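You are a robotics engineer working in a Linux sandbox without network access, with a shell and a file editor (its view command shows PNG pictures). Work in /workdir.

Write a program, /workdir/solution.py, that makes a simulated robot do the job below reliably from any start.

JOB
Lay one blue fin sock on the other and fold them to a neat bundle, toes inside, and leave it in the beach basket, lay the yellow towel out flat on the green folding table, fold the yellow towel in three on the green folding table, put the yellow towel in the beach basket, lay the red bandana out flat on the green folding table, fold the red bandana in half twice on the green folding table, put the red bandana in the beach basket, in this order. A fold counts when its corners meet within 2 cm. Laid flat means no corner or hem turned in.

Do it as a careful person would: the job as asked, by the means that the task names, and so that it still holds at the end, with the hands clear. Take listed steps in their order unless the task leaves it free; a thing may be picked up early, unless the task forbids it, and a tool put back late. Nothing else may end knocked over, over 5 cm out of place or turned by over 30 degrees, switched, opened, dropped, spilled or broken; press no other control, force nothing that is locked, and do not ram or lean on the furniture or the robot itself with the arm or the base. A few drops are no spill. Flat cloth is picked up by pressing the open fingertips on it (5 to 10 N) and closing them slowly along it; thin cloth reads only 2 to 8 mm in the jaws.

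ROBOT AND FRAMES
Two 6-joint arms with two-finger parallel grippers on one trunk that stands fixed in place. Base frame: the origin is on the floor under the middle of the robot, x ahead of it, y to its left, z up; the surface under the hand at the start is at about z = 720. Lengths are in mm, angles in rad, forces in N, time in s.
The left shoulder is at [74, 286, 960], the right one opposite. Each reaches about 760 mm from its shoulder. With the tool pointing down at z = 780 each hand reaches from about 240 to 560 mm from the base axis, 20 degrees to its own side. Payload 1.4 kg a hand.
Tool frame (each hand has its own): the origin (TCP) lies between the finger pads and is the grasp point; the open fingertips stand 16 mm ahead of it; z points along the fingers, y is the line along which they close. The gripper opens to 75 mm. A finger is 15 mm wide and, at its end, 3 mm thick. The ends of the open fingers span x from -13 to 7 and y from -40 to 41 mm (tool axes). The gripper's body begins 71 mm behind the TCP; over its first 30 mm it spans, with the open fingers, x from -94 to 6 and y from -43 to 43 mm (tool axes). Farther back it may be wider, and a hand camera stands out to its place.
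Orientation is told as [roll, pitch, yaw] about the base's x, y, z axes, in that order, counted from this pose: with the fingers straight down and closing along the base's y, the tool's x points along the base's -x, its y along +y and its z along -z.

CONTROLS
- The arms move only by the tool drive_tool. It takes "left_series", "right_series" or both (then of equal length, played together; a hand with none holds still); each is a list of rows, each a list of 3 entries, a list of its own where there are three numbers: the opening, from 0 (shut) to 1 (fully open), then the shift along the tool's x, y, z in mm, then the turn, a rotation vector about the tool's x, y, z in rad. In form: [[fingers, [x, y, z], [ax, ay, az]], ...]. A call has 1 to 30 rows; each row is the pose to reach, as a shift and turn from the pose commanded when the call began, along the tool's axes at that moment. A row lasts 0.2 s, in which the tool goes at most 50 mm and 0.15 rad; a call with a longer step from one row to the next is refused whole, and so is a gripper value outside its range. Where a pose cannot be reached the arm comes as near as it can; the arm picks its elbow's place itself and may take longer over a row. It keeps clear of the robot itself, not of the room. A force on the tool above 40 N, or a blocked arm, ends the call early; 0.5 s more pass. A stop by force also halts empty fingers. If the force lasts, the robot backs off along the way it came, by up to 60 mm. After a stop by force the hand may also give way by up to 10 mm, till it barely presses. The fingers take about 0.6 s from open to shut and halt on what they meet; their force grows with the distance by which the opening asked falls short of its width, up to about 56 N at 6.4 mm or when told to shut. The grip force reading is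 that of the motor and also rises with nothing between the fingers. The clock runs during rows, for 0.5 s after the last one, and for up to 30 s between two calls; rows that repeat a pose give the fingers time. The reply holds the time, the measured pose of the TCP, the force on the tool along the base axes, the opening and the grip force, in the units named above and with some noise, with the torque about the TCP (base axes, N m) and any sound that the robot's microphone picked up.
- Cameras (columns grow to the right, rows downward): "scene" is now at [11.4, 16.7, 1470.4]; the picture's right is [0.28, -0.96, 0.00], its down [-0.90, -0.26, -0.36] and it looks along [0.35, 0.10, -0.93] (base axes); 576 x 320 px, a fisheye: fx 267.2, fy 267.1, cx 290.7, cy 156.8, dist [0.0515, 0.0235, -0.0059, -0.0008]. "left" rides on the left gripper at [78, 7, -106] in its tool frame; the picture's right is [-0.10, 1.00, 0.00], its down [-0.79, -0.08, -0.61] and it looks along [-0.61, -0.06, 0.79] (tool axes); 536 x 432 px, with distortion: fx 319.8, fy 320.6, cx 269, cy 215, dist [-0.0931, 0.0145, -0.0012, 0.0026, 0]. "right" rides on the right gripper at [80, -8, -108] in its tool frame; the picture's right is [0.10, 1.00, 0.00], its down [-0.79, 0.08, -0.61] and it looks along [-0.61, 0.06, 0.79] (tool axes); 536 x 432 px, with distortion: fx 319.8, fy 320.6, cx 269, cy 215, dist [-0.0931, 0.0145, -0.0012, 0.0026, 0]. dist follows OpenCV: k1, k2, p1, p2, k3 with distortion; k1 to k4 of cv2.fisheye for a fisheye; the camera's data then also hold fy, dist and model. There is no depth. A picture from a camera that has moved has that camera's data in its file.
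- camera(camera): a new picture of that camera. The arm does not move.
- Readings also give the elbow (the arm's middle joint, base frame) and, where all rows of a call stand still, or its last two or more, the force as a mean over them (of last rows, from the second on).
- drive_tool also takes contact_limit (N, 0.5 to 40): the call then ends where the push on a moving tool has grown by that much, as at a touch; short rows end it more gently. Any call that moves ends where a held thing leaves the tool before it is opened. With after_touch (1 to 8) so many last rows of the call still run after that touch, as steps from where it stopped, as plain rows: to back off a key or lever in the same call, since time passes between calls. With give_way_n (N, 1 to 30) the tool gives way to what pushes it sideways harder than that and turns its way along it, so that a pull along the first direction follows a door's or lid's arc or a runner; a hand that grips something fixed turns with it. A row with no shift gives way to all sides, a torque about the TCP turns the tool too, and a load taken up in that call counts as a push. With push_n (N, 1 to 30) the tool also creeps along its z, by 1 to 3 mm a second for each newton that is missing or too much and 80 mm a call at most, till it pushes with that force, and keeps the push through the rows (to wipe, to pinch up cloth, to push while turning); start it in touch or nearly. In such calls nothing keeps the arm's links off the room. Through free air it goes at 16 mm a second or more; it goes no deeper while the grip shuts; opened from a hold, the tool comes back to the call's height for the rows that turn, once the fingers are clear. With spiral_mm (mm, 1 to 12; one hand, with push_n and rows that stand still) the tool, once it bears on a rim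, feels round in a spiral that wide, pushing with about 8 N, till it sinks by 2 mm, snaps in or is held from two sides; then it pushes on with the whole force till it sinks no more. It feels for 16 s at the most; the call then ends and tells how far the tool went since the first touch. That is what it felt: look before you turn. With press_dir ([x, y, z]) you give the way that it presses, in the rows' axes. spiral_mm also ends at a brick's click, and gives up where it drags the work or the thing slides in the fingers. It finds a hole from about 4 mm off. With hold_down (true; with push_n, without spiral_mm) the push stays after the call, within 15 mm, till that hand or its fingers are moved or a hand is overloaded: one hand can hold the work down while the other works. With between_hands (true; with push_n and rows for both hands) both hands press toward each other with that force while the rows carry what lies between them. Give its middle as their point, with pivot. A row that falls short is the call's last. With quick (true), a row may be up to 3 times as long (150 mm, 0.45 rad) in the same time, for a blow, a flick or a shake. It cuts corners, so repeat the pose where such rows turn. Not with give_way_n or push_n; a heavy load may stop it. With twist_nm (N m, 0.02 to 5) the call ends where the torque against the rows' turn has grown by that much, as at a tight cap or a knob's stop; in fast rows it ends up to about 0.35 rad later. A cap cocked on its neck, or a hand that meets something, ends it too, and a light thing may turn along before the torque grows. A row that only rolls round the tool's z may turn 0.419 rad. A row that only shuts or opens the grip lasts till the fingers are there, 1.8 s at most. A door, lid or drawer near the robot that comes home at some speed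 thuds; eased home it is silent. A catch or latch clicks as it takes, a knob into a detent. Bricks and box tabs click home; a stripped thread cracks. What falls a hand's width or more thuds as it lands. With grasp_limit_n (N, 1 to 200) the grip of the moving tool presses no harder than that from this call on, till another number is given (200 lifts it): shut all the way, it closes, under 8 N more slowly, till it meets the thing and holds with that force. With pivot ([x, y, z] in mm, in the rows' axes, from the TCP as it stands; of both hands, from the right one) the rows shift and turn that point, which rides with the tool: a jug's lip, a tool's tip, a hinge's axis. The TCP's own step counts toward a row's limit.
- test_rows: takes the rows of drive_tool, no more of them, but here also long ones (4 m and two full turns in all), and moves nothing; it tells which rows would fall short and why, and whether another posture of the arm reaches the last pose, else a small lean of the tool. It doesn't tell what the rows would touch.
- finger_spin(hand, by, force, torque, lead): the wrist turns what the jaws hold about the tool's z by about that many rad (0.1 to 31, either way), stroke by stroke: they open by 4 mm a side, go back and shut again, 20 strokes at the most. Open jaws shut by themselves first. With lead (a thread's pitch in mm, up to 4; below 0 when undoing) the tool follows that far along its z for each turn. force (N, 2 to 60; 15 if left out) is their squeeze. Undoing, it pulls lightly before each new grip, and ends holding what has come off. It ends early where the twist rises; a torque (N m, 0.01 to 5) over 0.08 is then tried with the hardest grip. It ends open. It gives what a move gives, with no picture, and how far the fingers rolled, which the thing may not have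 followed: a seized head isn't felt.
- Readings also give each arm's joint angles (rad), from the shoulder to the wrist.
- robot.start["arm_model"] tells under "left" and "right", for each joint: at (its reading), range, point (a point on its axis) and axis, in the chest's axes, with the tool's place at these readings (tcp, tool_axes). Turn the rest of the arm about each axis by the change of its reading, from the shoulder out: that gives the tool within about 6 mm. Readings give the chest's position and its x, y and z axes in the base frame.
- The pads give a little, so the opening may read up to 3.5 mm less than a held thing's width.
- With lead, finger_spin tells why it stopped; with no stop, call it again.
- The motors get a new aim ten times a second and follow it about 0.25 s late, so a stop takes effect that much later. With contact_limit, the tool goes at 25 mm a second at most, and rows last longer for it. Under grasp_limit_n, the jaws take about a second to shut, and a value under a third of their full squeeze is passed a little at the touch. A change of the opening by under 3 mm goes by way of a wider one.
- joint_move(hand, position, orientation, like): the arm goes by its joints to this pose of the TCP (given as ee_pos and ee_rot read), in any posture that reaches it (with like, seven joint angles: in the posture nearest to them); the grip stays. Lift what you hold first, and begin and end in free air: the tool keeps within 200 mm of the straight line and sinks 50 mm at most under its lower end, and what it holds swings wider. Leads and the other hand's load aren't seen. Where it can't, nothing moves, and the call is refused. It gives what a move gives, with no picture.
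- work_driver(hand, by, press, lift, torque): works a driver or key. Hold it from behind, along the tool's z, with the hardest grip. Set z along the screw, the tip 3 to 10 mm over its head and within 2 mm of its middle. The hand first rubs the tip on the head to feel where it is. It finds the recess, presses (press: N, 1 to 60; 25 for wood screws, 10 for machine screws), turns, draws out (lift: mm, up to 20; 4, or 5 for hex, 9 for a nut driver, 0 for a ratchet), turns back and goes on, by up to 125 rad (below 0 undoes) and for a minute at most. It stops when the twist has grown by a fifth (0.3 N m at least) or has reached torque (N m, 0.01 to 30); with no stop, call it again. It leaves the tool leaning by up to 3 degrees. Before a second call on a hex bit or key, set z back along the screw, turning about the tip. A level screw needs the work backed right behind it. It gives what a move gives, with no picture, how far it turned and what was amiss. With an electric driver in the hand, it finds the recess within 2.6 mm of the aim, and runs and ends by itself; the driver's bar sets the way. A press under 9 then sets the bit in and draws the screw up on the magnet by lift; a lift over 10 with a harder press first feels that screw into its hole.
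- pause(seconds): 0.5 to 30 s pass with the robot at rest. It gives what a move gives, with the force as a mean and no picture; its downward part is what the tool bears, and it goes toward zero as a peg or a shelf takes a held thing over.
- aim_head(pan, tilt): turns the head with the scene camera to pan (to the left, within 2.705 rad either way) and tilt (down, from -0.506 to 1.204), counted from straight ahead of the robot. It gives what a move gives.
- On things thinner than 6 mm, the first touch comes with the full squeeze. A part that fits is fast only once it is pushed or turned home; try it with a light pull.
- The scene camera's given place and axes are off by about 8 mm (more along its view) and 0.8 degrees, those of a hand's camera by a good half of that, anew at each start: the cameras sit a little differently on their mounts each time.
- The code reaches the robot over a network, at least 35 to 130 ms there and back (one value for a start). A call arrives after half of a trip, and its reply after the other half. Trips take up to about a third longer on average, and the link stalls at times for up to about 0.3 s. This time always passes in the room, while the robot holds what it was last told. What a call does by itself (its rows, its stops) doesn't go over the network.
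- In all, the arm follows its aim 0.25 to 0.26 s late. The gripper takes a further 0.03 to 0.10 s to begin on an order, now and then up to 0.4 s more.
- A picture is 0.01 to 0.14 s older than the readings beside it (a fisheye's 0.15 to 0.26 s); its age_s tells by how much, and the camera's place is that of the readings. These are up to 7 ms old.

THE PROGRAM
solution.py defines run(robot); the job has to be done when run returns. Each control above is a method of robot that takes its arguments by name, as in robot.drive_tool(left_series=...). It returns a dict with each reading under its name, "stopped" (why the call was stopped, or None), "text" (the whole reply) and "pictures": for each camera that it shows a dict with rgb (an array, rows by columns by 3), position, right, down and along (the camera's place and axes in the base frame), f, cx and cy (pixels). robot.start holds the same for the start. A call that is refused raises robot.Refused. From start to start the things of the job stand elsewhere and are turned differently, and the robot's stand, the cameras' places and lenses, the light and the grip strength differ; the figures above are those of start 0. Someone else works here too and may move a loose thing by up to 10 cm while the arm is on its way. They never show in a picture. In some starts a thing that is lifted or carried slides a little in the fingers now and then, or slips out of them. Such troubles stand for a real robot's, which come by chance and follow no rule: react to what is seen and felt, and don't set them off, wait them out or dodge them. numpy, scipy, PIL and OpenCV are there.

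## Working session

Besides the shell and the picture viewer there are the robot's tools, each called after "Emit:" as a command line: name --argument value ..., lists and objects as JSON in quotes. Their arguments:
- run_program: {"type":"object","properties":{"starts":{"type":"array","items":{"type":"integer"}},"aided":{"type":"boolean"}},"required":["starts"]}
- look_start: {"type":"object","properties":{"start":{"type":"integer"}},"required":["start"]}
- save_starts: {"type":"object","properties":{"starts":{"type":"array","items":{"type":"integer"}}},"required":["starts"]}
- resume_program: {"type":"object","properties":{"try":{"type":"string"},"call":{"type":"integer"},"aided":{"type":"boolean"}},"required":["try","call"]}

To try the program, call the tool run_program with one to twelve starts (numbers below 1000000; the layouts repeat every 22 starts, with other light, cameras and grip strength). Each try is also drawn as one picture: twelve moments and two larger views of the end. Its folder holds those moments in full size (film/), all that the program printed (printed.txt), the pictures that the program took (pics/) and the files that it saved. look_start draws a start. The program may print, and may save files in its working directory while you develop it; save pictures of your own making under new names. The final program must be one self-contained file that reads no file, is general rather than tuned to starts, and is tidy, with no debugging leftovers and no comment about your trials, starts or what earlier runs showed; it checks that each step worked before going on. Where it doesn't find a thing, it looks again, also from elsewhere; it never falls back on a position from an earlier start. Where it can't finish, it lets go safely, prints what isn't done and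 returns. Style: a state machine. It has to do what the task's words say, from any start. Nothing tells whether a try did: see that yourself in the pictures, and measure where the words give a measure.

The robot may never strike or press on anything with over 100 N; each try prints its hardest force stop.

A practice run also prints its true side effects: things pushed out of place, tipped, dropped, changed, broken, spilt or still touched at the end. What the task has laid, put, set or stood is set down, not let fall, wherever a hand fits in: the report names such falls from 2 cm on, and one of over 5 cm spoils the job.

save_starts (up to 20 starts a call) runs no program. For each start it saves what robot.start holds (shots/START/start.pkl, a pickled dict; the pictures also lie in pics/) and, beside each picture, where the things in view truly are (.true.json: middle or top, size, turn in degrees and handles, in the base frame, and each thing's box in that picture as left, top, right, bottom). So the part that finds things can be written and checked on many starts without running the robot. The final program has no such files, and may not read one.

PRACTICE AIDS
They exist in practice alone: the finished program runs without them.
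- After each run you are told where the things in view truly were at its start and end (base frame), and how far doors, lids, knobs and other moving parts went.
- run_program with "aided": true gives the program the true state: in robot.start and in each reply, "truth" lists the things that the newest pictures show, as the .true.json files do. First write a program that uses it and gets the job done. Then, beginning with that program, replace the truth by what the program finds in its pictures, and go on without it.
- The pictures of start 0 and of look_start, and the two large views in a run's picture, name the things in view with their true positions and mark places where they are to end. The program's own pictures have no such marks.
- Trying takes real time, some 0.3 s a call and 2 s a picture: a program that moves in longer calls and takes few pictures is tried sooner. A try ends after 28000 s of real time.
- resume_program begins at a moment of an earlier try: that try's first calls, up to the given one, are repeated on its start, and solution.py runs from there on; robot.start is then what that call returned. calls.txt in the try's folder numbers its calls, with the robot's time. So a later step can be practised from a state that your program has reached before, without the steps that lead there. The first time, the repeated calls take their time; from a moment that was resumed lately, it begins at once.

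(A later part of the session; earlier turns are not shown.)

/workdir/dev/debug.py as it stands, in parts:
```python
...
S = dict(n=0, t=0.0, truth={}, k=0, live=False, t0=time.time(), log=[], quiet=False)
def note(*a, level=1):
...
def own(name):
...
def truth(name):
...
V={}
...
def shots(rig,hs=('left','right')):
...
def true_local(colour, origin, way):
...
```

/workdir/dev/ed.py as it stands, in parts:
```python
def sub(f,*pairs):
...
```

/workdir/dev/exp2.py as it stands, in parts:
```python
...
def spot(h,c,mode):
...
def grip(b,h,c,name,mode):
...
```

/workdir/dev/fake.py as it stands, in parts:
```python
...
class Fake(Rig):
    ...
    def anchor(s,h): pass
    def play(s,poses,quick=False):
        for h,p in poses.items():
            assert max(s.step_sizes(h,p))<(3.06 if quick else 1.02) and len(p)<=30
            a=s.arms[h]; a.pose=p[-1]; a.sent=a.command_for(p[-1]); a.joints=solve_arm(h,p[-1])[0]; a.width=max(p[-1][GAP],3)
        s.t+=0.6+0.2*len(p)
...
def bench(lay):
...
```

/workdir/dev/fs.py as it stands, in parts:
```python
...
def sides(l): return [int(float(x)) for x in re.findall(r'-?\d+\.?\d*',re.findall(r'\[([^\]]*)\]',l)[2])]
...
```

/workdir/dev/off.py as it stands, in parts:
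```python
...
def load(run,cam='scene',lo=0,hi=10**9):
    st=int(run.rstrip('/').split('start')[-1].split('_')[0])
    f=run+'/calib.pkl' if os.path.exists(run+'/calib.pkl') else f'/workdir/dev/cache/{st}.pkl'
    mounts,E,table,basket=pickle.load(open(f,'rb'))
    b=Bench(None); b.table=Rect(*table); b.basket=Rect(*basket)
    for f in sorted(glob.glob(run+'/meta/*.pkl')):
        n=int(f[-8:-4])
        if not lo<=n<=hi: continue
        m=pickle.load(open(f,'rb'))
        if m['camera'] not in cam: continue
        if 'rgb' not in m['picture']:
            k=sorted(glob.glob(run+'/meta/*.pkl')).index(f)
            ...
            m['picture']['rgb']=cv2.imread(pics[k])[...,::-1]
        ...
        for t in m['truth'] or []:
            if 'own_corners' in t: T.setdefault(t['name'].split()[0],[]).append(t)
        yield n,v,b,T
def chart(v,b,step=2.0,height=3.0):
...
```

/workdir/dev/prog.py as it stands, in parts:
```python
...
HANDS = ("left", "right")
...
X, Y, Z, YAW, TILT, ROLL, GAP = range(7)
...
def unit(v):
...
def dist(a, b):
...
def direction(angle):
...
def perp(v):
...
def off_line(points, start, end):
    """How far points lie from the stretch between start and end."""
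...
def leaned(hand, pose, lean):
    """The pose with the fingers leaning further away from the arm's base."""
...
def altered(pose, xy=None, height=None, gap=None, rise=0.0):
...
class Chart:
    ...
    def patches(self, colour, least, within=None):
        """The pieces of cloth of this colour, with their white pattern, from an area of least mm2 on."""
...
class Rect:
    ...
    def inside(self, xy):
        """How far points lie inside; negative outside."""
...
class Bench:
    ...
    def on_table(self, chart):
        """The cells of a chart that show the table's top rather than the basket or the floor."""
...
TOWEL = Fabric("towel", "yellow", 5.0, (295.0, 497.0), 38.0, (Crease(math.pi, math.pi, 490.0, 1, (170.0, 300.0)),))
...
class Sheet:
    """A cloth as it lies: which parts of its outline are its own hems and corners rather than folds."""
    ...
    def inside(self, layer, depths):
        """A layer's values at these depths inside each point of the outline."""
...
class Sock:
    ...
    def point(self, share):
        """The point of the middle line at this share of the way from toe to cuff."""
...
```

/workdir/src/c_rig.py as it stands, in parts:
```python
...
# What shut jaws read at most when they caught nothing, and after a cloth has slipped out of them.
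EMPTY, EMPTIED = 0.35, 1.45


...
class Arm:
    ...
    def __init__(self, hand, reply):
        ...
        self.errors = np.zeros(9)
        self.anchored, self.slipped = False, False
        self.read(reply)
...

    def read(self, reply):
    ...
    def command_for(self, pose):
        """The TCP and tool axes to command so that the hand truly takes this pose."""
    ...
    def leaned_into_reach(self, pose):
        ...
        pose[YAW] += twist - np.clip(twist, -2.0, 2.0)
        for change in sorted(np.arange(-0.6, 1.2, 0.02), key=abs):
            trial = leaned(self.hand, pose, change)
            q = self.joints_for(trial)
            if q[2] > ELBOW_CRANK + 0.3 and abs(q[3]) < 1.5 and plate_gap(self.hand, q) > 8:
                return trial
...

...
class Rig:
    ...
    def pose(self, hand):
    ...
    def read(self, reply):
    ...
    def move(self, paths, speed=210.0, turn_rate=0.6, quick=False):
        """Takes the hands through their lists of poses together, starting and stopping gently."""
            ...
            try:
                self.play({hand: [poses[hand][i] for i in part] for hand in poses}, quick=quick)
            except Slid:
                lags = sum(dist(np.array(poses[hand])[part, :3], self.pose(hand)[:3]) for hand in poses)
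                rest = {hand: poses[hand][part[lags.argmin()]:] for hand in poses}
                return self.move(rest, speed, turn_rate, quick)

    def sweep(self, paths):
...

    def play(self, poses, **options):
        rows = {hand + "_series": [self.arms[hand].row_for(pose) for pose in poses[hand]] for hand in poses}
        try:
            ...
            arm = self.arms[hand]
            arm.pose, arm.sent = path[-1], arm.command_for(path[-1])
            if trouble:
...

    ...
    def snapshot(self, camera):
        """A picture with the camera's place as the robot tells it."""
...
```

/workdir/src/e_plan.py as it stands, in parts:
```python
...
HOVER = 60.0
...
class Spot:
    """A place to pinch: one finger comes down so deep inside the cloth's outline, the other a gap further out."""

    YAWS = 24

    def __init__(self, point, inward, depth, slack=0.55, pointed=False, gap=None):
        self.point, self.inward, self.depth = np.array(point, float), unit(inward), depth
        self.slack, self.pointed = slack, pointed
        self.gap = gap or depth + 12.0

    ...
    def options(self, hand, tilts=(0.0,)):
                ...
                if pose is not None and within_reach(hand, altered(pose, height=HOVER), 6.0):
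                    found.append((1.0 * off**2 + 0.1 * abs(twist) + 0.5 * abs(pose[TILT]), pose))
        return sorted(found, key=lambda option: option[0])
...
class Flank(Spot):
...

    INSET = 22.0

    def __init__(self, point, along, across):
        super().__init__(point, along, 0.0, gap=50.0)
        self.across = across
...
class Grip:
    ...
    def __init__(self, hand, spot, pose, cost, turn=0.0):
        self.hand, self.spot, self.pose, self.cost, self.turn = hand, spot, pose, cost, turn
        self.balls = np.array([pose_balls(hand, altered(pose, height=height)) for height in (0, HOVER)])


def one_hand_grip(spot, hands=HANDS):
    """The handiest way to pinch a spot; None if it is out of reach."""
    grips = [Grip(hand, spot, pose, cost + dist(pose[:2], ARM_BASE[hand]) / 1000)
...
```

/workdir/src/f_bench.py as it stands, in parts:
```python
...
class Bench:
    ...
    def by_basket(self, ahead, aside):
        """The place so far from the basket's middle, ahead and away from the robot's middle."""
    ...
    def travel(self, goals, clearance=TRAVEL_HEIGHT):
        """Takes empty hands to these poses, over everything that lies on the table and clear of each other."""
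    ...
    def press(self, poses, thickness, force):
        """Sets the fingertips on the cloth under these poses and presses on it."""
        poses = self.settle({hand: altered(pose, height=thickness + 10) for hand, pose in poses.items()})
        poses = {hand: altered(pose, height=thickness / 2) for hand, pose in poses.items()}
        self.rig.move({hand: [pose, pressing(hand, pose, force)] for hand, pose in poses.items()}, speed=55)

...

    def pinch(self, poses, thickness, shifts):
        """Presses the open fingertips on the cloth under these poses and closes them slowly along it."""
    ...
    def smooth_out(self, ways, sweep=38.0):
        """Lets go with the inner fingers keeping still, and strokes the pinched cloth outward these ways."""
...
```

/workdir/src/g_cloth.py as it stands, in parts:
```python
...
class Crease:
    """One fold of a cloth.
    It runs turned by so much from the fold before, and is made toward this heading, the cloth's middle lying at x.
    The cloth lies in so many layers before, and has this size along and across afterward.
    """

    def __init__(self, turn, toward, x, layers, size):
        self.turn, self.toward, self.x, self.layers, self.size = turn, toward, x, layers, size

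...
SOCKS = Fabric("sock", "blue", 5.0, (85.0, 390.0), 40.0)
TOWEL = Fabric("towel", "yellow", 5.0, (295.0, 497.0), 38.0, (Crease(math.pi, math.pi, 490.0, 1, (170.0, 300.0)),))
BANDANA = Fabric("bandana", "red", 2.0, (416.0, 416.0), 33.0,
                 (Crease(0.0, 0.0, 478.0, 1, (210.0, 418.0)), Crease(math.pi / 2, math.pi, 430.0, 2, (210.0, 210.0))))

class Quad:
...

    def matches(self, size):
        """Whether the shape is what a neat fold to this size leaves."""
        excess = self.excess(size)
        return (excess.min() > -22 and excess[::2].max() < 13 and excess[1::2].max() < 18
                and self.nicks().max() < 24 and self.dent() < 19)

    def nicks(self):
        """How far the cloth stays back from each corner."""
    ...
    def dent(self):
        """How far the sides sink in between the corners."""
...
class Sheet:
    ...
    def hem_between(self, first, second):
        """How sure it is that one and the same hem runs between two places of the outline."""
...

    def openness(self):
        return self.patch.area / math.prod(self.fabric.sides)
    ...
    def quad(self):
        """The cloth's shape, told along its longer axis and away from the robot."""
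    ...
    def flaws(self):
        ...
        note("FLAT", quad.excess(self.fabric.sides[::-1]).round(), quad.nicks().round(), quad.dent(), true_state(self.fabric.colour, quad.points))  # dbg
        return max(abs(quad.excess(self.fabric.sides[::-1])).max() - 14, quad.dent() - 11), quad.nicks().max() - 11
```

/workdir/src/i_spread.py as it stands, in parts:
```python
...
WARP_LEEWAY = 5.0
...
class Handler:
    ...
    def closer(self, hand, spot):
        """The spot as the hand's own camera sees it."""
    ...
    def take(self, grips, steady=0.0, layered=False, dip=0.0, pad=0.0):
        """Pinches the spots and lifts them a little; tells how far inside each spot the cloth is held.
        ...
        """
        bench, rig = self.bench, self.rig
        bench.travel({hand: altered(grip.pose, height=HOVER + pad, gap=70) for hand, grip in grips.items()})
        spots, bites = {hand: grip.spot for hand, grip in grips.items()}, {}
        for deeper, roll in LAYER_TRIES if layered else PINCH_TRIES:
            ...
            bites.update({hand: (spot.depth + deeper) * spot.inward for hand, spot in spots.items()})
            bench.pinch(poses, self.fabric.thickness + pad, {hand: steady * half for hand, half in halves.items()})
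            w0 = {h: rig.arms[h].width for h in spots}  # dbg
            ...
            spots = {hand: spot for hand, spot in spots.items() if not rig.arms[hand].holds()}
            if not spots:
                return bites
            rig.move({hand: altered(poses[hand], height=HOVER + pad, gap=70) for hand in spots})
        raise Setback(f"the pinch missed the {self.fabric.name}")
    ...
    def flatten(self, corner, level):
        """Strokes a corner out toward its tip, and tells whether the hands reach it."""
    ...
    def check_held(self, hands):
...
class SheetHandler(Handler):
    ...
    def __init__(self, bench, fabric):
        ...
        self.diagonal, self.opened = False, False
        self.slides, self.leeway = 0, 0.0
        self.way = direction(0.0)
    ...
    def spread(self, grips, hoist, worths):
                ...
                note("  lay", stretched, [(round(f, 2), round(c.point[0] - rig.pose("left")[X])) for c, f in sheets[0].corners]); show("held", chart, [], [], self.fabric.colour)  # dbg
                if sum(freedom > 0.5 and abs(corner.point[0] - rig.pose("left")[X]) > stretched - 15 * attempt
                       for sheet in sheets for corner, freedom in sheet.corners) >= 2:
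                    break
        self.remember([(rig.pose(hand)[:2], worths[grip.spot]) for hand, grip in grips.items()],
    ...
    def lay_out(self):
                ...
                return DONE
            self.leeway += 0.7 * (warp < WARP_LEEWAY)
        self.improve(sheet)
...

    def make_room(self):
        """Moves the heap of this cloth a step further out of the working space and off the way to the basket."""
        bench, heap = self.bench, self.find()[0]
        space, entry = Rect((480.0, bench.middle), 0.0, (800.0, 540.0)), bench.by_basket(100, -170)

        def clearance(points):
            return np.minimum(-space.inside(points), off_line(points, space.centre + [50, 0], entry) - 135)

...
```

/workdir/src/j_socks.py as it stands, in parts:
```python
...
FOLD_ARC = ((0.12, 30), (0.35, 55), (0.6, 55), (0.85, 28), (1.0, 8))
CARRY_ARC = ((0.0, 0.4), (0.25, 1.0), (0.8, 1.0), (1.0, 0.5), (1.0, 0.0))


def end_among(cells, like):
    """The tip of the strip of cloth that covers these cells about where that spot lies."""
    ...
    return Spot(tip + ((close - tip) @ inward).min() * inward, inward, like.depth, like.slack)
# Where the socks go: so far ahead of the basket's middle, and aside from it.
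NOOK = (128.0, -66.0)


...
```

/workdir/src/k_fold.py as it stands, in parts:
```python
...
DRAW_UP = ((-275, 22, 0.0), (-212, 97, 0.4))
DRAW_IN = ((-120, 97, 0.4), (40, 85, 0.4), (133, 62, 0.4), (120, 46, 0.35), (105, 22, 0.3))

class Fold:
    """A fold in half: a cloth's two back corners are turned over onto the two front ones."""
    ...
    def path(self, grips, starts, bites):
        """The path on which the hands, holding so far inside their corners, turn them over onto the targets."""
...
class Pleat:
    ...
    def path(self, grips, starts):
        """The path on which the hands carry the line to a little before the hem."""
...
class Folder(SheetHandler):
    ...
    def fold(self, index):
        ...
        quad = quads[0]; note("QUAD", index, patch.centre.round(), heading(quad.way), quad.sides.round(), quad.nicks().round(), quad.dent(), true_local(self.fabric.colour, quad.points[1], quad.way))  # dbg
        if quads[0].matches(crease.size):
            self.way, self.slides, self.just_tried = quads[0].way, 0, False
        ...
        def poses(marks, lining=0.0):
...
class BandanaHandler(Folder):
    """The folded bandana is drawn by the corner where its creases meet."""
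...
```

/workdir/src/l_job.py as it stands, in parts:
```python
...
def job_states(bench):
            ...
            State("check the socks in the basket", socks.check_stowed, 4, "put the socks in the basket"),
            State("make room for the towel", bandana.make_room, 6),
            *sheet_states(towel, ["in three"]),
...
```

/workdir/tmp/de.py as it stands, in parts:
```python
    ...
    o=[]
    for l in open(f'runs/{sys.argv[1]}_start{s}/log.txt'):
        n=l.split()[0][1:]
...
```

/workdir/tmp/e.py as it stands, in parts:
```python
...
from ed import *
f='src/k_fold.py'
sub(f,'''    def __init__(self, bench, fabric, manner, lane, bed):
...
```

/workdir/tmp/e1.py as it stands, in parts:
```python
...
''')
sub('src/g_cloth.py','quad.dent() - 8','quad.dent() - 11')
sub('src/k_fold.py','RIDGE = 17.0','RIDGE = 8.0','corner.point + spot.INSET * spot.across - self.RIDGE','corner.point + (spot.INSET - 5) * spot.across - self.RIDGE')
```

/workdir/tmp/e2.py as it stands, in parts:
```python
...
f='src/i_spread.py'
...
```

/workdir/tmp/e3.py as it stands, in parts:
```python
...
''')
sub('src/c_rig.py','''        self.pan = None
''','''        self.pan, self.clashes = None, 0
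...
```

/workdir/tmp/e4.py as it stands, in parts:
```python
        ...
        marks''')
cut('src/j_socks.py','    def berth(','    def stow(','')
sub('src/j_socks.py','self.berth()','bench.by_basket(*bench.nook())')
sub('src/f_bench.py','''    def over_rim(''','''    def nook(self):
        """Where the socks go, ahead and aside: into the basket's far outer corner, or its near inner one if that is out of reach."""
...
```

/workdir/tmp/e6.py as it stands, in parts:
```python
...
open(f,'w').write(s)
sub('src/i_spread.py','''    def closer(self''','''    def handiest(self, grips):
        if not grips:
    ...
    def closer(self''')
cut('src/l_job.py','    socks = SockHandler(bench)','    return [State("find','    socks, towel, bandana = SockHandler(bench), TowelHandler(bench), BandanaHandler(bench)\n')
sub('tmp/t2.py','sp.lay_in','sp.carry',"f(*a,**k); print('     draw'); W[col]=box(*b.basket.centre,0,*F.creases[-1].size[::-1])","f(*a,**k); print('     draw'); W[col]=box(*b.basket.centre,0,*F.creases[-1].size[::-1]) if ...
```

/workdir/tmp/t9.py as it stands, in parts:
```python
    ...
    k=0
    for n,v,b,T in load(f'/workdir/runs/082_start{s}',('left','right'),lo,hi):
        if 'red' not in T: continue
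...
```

View /workdir/tmp/a.png

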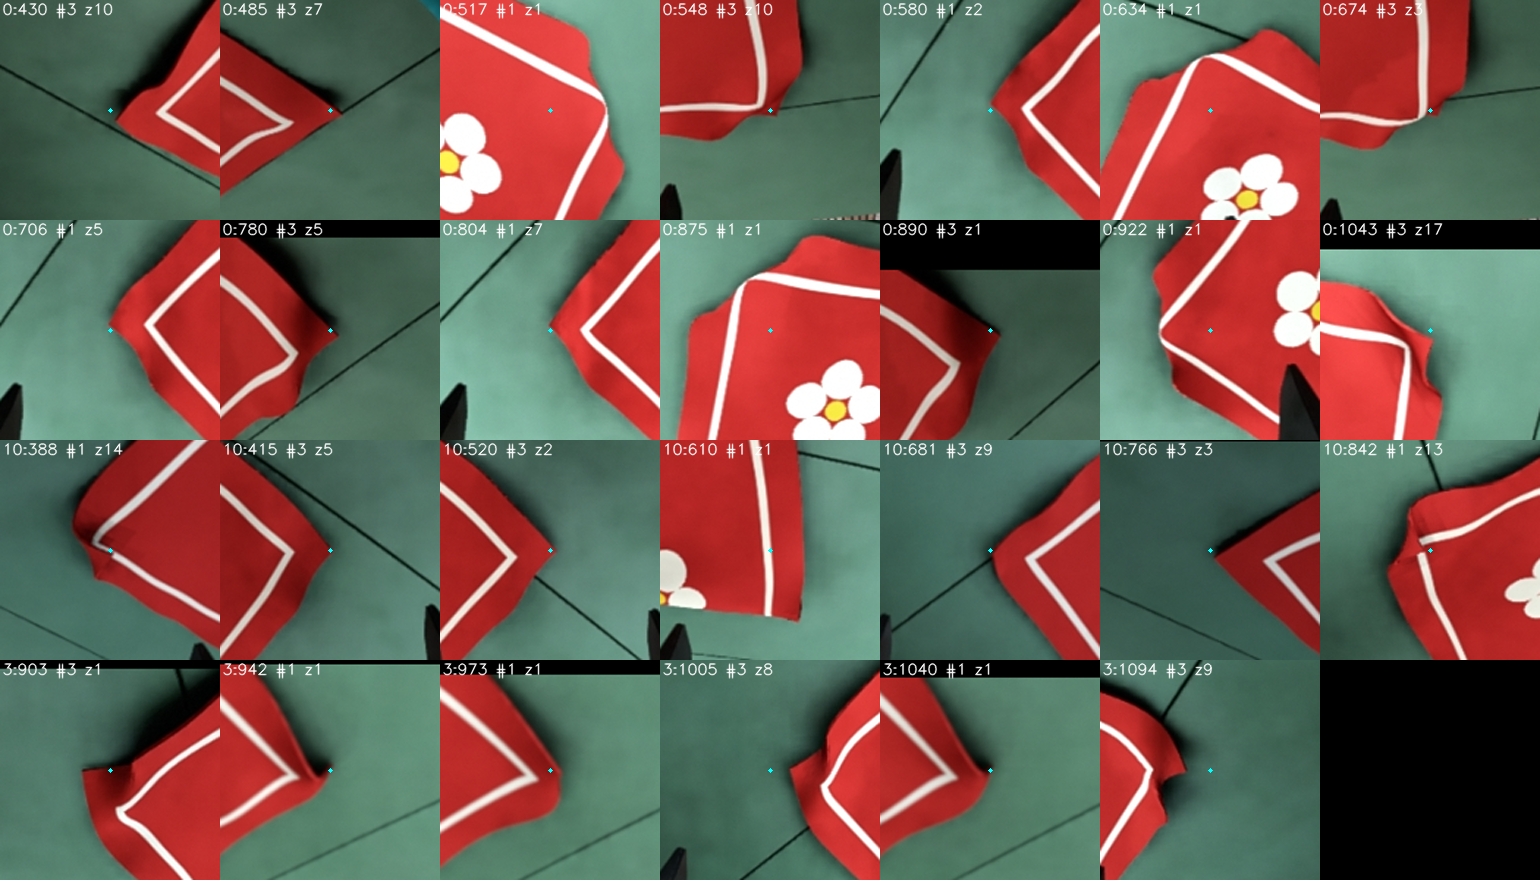

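```bash
cd /workdir && python3 - <<'E'
import sys; sys.path.insert(0,'dev')
from ed import *
sub('src/c_rig.py','EMPTY, EMPTIED = 0.35, 1.45\n','EMPTY, EMPTIED = 0.75, 1.45\nFULL_SQUEEZE = 200.0\n',
'self.anchored, self.slipped = False, False','self.anchored, self.slipped, self.squeeze = False, False, FULL_SQUEEZE',
'def play(self, poses, **options):\n','def play(self, poses, quick=False, squeeze=FULL_SQUEEZE):\n',
'''for hand in poses}
        try:
            reply =''','''for hand in poses}
        options = {"quick": True} if quick else {}
        if any(self.arms[hand].squeeze != squeeze for hand in poses):
            options["grasp_limit_n"] = squeeze
        try:
            reply =''',
'arm.pose, arm.sent = path[-1], arm.command_for(path[-1])','arm.pose, arm.sent, arm.squeeze = path[-1], arm.command_for(path[-1]), squeeze',
'''        for change in sorted(np.arange(-0.6, 1.2, 0.02), key=abs):
            trial = leaned(self.hand, pose, change)
''','''        for change, back in EASINGS:
            trial = leaned(self.hand, pose, change)
            trial[TILT:GAP] += back * direction(math.pi - pose[YAW])
''','ELBOW_CRANK + 0.3 and','ELBOW_CRANK + 0.4 and',
'FULL_SQUEEZE = 200.0\n','''FULL_SQUEEZE = 200.0
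# Leans of the fingers, away from the arm's base and toward the robot, that may bring a pose into reach; least first.
EASINGS = sorted(itertools.product(0.02 * np.arange(-30, 60), (0.0, 0.05, 0.1, 0.2)), key=lambda lean: abs(lean[0]) + 4 * lean[1])
''')
sub('src/e_plan.py','''    YAWS = 24
''','''    YAWS = 24
    SQUEEZE = FULL_SQUEEZE
    # The grips that came to nothing since the last one that worked.
    balked = []
''','found.append((1.0 * off**2 + 0.1 * abs(twist) + 0.5 * abs(pose[TILT]), pose))',
'''failures = sum(grip.resembles(hand, pose) for grip in self.balked)
                    found.append((off**2 + 0.1 * abs(twist) + 0.5 * abs(pose[TILT]) + 0.5 * failures, pose))''',
'    INSET = 22.0\n','    INSET = 22.0\n    # The ridge is raised gently, so that the cloth is not forced over a fingertip.\n    SQUEEZE = 14.0\n',
'''for height in (0, HOVER)])
''','''for height in (0, HOVER)])

    def resembles(self, hand, pose):
        return hand == self.hand and dist(pose[:2], self.pose[:2]) < 35 and abs(pose[YAW] - self.pose[YAW]) < 0.15
''')
sub('src/f_bench.py','def pinch(self, poses, thickness, shifts):','def pinch(self, poses, thickness, shifts, squeeze):',
'for hand, pose in poses.items()})\n        except Setback:\n','''for hand, pose in poses.items()}, squeeze=squeeze)
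            if squeeze < FULL_SQUEEZE:
                rig.play({hand: [rig.pose(hand)] * 4 for hand in poses}, squeeze=squeeze)
        except Setback:
''')
sub('src/i_spread.py','{hand: steady * half for hand, half in halves.items()})','{hand: steady * half for hand, half in halves.items()},\n                        min(spot.SQUEEZE for spot in spots.values()))',
'''        bench, rig = self.bench, self.rig
        bench.travel({hand: altered(grip.pose''','''        bench, rig = self.bench, self.rig
        Spot.balked += grips.values()
        bench.travel({hand: altered(grip.pose''','''            if not spots:
                return bites''','''            if not spots:
                Spot.balked.clear()
                return bites''',
'self.slides, self.leeway = 0, 0.0','self.slides, self.leeway = 0, 2.0',
'self.leeway += 0.7 * (warp < WARP_LEEWAY)','self.leeway += max(0.7, 4 - self.leeway / 2) * (warp < WARP_LEEWAY)',
'''def make_room(self):
        """Moves the heap of this cloth a step further out of the working space and off the way to the basket."""''','''def make_room(self, lane):
        """Moves the heap of this cloth a step further out of the working space and off this lane into the basket."""''',
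'bench.by_basket(100, -170)','bench.by_basket(lane, -170)','off_line(points, space.centre + [50, 0], entry) - 135','off_line(points, np.array([entry[0], bench.middle]), entry) - 130',
'''                if sum(freedom > 0.5 and abs(corner.point[0] - rig.pose("left")[X]) > stretched - 15 * attempt
                       for sheet in sheets for corner, freedom in sheet.corners) >= 2:
''','''                if any(sheet.landed_free(rig.pose("left")[X], stretched - 15 * attempt) for sheet in sheets):
''')
sub('src/l_job.py','bandana.make_room, 6','lambda: bandana.make_room(towel.lane), 6')
sub('src/g_cloth.py','''    def openness(self):''','''    def landed_free(self, x, length):
        """Whether two free corners, and a hem between them, lie further than this length from x."""
        ends = [self.tree.query(corner.point)[1] for corner, freedom in self.corners
                if freedom > 0.5 and abs(corner.point[0] - x) > length]
        return any(self.hem_between(*pair) > 0.3 for pair in itertools.combinations(ends, 2)
                   if dist(*self.patch.outline[list(pair)]) > 170)

    def openness(self):''',
'''        return max(abs(quad.excess(self.fabric.sides[::-1])).max() - 14, quad.dent() - 11), quad.nicks().max() - 11''',
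'''        ends = self.tree.query(quad.points)[1]
        tucked = self.fabric is BANDANA and min(map(self.hem_between, ends, np.roll(ends, 1))) < 0.25
        note("  hems", np.array(list(map(self.hem_between, ends, np.roll(ends, 1)))))  # dbg
        return max(abs(quad.excess(self.fabric.sides[::-1])).max() - 14, quad.dent() - 11) + 20 * tucked, quad.nicks().max() - 11''',
'''        return (excess.min() > -22 and excess[::2].max() < 13 and excess[1::2].max() < 18
                and self.nicks().max() < 24 and self.dent() < 19)''','''        return (crease.play[0] < excess.min() and excess[::2].max() < crease.play[1] and excess[1::2].max() < crease.play[2]
                and self.nicks().max() < 24 and self.dent() < 19)''',
'''def matches(self, size):
        """Whether the shape is what a neat fold to this size leaves."""
        excess = self.excess(size)''','''def matches(self, crease):
        """Whether the shape is what this fold leaves if it is neat."""
        excess = self.excess(crease.size)''',
'''size along and across afterward.
''','''size along and across afterward.
    The play is by how much a side may then fall short, and exceed that size along and across.
''','''layers, size):
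        self.turn, self.toward, self.x, self.layers, self.size = turn, toward, x, layers, size''','''layers, size, play):
        self.turn, self.toward, self.x, self.layers, self.size, self.play = turn, toward, x, layers, size, play''',
'38.0, (Crease(math.pi, math.pi, 490.0, 1, (170.0, 300.0)),))','38.0,\n               (Crease(math.pi, math.pi, 490.0, 1, (170.0, 300.0), (-22, 13, 18)),))',
'(210.0, 418.0)), Crease(math.pi / 2, math.pi, 430.0, 2, (210.0, 210.0))))','(210.0, 418.0), (-20, 5.5, 10)),\n                  Crease(math.pi / 2, math.pi, 430.0, 2, (210.0, 210.0), (-15, 5, 5))))')
sub('src/k_fold.py','matches(crease.size)','matches(crease)','(120, 46, 0.35), (105, 22, 0.3))','(121, 46, 0.2), (107, 22, 0.0))')
sub('src/j_socks.py','''# Where the socks go: so far ahead of the basket's middle, and aside from it.
NOOK = (128.0, -66.0)
''','','(1.0, 0.5), (1.0, 0.0))\n','''(1.0, 0.5), (1.0, 0.0))
# Where the socks go: so far ahead of the basket's middle, and aside from it.
NOOK = (128.0, -66.0)
''')
sub('dev/fake.py','def play(s,poses,quick=False)','def play(s,poses,quick=False,squeeze=0)')
E
cat > dev/exp35.py <<'E'
exec(open('/workdir/dev/exp22.py').read())
def table(*rows):
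    g=[f[0] for f in FLIP0]; return tuple((a,h/103,np.interp(a,g,[f[2] for f in FLIP0]),np.interp(a,g,[f[3] for f in FLIP0])) for a,h in rows)
FLIP0=FLIP
ARCS=dict(A=FLIP0,
 B=table((0.04,17),(0.14,55),(0.3,105),(0.48,138),(0.68,132),(0.86,70),(0.95,24),(1,0)),
 C=table((0.04,17),(0.14,54),(0.3,108),(0.5,168),(0.64,168),(0.86,70),(0.95,24),(1,0)))
def make(self,handler,grips):
    global FLIP
    rig=handler.rig; bites=handler.take(grips,1.0,self.level>handler.fabric.thickness); starts={h:rig.pose(h) for h in HANDS}
    way=self.targets[grips['left'].spot][2]
    def now():
        rig.snapshot('scene'); C=own('red'); return np.column_stack([C[:,:2]@way,C[:,:2]@perp(way),C[:,2]-720])
    order=V['order']
    for i,k in enumerate(order):
        A=now(); st=np.argsort(A[:,0])[2:]; W0=own('red')
        FLIP=ARCS[k]
        try: path=self.path(grips,starts,bites)[0]
        finally: FLIP=FLIP0
        rig.move({h:p[:6] for h,p in path.items()},130,0.8); B=now(); seen=[]
        for h,g in grips.items():
            c=min(self.front,key=lambda c:dist(c.point,self.targets[g.spot][0])); t=min(own('red')[st],key=lambda t:dist(t[:2],c.point))[:2]
            try: p=handler.closer(h,c).point
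            except Setback: seen.append(None); continue
            seen.append([round((p-t)@way),round((p-t)@self.targets[g.spot][1])]); c.point=p+4*c.inward*0; self.targets[g.spot]=(c.point,)+self.targets[g.spot][1:]
        FLIP=ARCS[k]
        try: path=self.path(grips,starts,bites)[0]
        finally: FLIP=FLIP0
        rig.move({h:p[6:] for h,p in path.items()},100,0.8); C=now()
        note('ARC',int(self.level>2),k,'bot',(B-A)[st,0].astype(int),(C-A)[st,0].astype(int),'seen',seen,'top',debug.truth('red')[0]['top_z']-720,[rig.arms[h].width for h in HANDS])
        handler.check_held(HANDS)
        if i+1<len(order): rig.move({h:p[-2::-1]+[starts[h]] for h,p in path.items()},130,0.8)
    handler.bench.smooth_out({hand: unit(self.targets[grip.spot][2] - self.targets[grip.spot][1]) for hand, grip in grips.items()})
    V['shots']=1; shots(rig); note("FOLDED", true_local("red", self.front[0].point, way))
    for corner in self.front:
        handler.flatten(corner, 2 * self.level); shots(rig, [min(HANDS, key=lambda h: dist(rig.pose(h)[:2], corner.point))])
    V['shots']=0
Fold.make=make
_i=BandanaHandler.__init__
def init(s,b): _i(s,b); s.leeway=9
BandanaHandler.__init__=init
E
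echo "{'all':dict(real=2050,do='B',shots=0),0:dict(order='CAB'),2:dict(order='BAC'),14:dict(order='CAB'),20:dict(order='BAC'),8:dict(order='CAB'),4:dict(order='BAC'),7:dict(order='CAB'),12:dict(order='BAC'),39:dict(do='ST'),3:dict(do='T'),5:dict(do='T'),23:dict(do='T')}" > dev/plan.txt
python3 dev/build.py dev/exp35.py; cat tmp/t2.py | cut -c1-200; sed -i 's/make_room)/make_room and (lambda: None))/' /dev/null
```

```text
import sys; sys.path.insert(0,'/workdir/dev')
from fake import *
import off
n,v,b0,T=next(off.load('/workdir/runs/056_start4')); c=off.chart(v,b0); SO=[p.outline-[500,-40] for p in c.patches('blue',8000,b0.on_table(c))]
debug.S['quiet']=True; Handler.left_behind=lambda *a:False; SO=[o-2*-perp(unit(np.roll(o,-2,0)-np.roll(o,2,0))) for o in SO]
MK={Fold:Fold.make,Pleat:Pleat.make}
LUMP={0:((309,-422),(609,-442)),1:((640,426),(301,445)),3:((653,96),(385,47)),4:((604,299),(327,296)),5:((561,94),(269,125)),13:((639,35),(341,63)),9:((656,1),(313,-8)),20:((570,242),(291,246)),7:((72
for lay in map(int,sys.argv[1:]):
    b=bench(lay); W=b.rig.things; S=job_states(b); print('layout',lay,b.middle); k=-1 if lay in(0,16) else 1
    W['blue']=[b.table.centre+k*o for o in SO]; so=S[1].act.__self__
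    tr('stack',S[1].act)
    l=so.lower; cuff=l.ends()[1]; sh=min((r*unit(cuff.point-l.centre) for r in range(0,240,30)),key=so.awkwardness); print('   shift',sh); so.lower=l=l.moved(l.centre+sh); W['blue']=[l.outline]
    tr('stack',S[1].act); tr('toes',S[2].act); tr('cuffs',S[3].act); W['blue']=box(*l.point(.5),0,130,90); tr('toes',S[2].act); tr('cuffs',S[3].act)
    tr('stow',S[4].act)
    W['blue']=box(*b.by_basket(*NOOK),0,130,90); tr('check',S[5].act)
    W['red']=box(*LUMP[lay][0],0,140,250); W['yellow']=box(*LUMP[lay][1],0,200,230)
    for i in range(4):
        if tr('room',S[6].act)!=AGAIN: break
        e=S[6].act.__self__.shunned[0]; print('   ->',e); W['red']=box(*e,0,160,160)
    del W['red']
    for o,col in((7,'yellow'),(10,'red')):
        sp=S[o].act.__self__; F=sp.fabric; W.pop('yellow',0); W[col]=box(390 if o==7 else 450,b.middle,0,*F.sides)
        def slide(patch,goal,turn,f=sp.slide):
            sp.known=[(patch.centre,1)]; w=sp.way; f(patch,goal,turn); t=wrap(heading(sp.way)-heading(w)); e=sp.known[0][0]; e=e-10*unit(e-patch.centre); W[col]=[e+turned(W[col][0]-patch.centre,t)]; p
        def flip(fold,h,grips,f=MK[sp.manner]):
            f(fold,h,grips); way=fold.way if o==7 else list(fold.targets.values())[0][2]; P=W[col][0]; size=F.creases[i].size; c=P.mean(0); c=c+way*(((P-c)@way).max()-4-size[0]/2); W[col]=box(*c,headi
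        def draw(*a,f=sp.draw_in,**k):
            f(*a,**k); print('     draw'); W[col]=box(*b.basket.centre,0,*F.creases[-1].size[::-1]) if sp.set_down else W[col]
        sp.slide,sp.manner.make,sp.draw_in=slide,flip,draw
        tr('lay',S[o].act); q=sp.look().quad()
        q.sides[0]-=25; tr('draw',lambda:sp.touch_up(q))
        for i in range(len(F.creases)+1):
            for j in range(5):
                if tr(S[o+1+i].name,S[o+1+i].act)!=AGAIN: break
        W[col]=box(*b.by_basket(70,-150),0.7*SIDE[b.basket_hand],*F.creases[-1].size); sp.set_down=False; W[col]=box(*b.basket.centre,0,150,150); tr('again',S[o+1+len(F.creases)].act)
sed: couldn't edit /dev/null: not a regular file
```

```bash
cd /workdir && cat > tmp/v.py <<'E'
import sys,re; sys.path.insert(0,'dev')
from off import *
debug.S['quiet']=True
for s in (0,2,3,4,8,10,14,23,35):
    R=f'runs/082_start{s}'; o=[]; p=[]
    for l in open(R+'/log.txt'):
        n=int(l.split()[0][1:])
        if '] FLAT' in l or ']   lay' in l:
            for n,v,b,T in load(R,'scene',n,n):
                c=chart(v,b); col='red' if b.basket.inside(np.array(T['yellow'][0]['own_corners'])[:,:2].mean(0))>0 else 'yellow'
                P=c.patches(col,3000,b.on_table(c))
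                if not P: continue
                sh=Sheet(P[0],BANDANA if col=='red' else TOWEL)
                if 'FLAT' in l:
                    if col=='red':
                        q=sh.quad(); e=sh.tree.query(q.points)[1]
                        if abs(q.excess((416,416))).max()<19 and q.nicks().max()<20: o.append('%d:%.2f'%(n,min(map(sh.hem_between,e,np.roll(e,1)))))
                else:
                    st=float(l.split('lay')[1].split()[0]); old=sum(float(f)>0.5 and abs(int(d))>st for f,d in re.findall(r'\(([\d.]+), (-?\d+)\)',l))>=2
                    if old: p.append(f'{col[0]}{n}:{int(sh.landed_free(266,st) or sh.landed_free(646,st))}')
    print(s,*o,'|',*p,flush=True)
E
(python3 tmp/v.py > tmp/o1.txt 2>&1 &) ; timeout 500 python3 tmp/t2.py 3 5 2>&1 | tr -s ' ' | tr '\n' ';' | cut -c1-2500; echo; cat tmp/o1.txt
```

```text
layout 3 -25.0; stack 1 1s; shift [ 0. -0.]; stack 0 0s; toes 1 0s; cuffs 1 0s; toes 0 0s; cuffs 0 0s; stow 0 1s; check 0 0s; room 1 1s;Traceback (most recent call last):; File "/workdir/tmp/t2.py", line 19, in <module>; e=S[6].act.__self__.shunned[0]; print(' ->',e); W['red']=box(*e,0,160,160); ^^^^^^^^^^^^^^^^^;AttributeError: 'function' object has no attribute '__self__'. Did you mean: '__call__'?;
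```

```bash
cd /workdir && sed -i 's/S\[6\].act.__self__/S[10].act.__self__/' tmp/t2.py; timeout 500 python3 tmp/t2.py 3 5 2>&1 | grep -v "^   *slide" | tr -s ' ' | tr '\n' ';' | sed 's/ [0-9]s;/;/g; s/ the / /g' | cut -c1-2500; echo; cat tmp/o1.txt
```

```text
layout 3 -25.0; stack 1; shift [ 0. -0.]; stack 0; toes 1; cuffs 1; toes 0; cuffs 0; stow 0; check 0; room 1; -> [ 626. -464.]; room 0; lay 0; draw True; fold towel in three 1; fold towel in three 1; fold towel in three 1; flip; fold towel in three 1; fold towel in three 0; draw; put towel in basket 1; draw; put towel in basket 1; draw; put towel in basket 1; put towel in basket 0; again SETBACK towel is not in view @['stow', 'look', 'find']; lay 1; draw True; fold bandana in half 2; fold bandana in half again 2; put bandana in basket 2; again SETBACK bandana is not in view @['stow', 'look', 'find'];layout 5 0.0; stack 1; shift [89.74 -6.87]; stack 0; toes 1; cuffs 1; toes 0; cuffs 0; stow 0; check 0; room 1; -> [ 560. -430.]; room 0; lay 0; draw True; fold towel in three 1; fold towel in three 1; fold towel in three 1; flip; fold towel in three 1; fold towel in three 0; draw; put towel in basket 1; draw; put towel in basket 1; draw; put towel in basket 1; put towel in basket 0; again SETBACK towel is not in view @['stow', 'look', 'find']; lay 1; draw True; fold bandana in half 2; fold bandana in half again 2; put bandana in basket 2; again SETBACK bandana is not in view @['stow', 'look', 'find'];

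0 545:0.93 800:0.71 887:0.94 1074:0.76 1075:0.77 | y162:1 r794:1
2 475:0.15 484:0.07 492:0.08 493:0.08 | y314:1 r469:1
3 583:0.93 584:0.93 595:0.94 603:0.90 800:0.90 838:0.90 864:0.87 931:0.25 939:0.77 970:0.83 1001:0.20 1089:0.81 1090:0.81 | y207:1 y353:1 y422:1 r576:1 r794:1
4 316:0.87 317:0.86 | y137:1 r286:1 r310:1
8 346:0.01 347:0.01 547:0.49 578:0.59 579:0.60 | y141:1 r340:1 r541:1
10 412:0.90 464:0.94 517:0.82 659:0.08 668:0.04 677:0.05 708:0.96 716:0.80 722:0.81 753:0.48 762:0.52 838:0.82 839:0.82 | y190:1 r511:1 r740:1 r832:1
14 246:0.91 247:0.92 | y120:1 r240:1
23 604:0.20 628:0.98 629:0.98 932:0.98 935:0.97 945:0.97 966:0.98 974:0.99 | y383:1 r622:1
35 571:0.66 602:0.62 603:0.61 | y290:1 y370:1 r565:1
```

```bash
cd /workdir && sed -i 's/^debug.S\[.quiet.\]=True;/debug.S["quiet"]=True; Sheet.beside_border=lambda s:np.ones(len(s.patch.outline));/' tmp/t2.py; python3 dev/build.py dev/exp35.py; (cd tmp && python3 -c "exec(open('../solution.py').read()); print(ARCS['C'][5])"); ls dev/STOP 2>/dev/null
```

```text
(0.86, 0.6796116504854369, np.float64(1.0), np.float64(0.5153846153846156))
```

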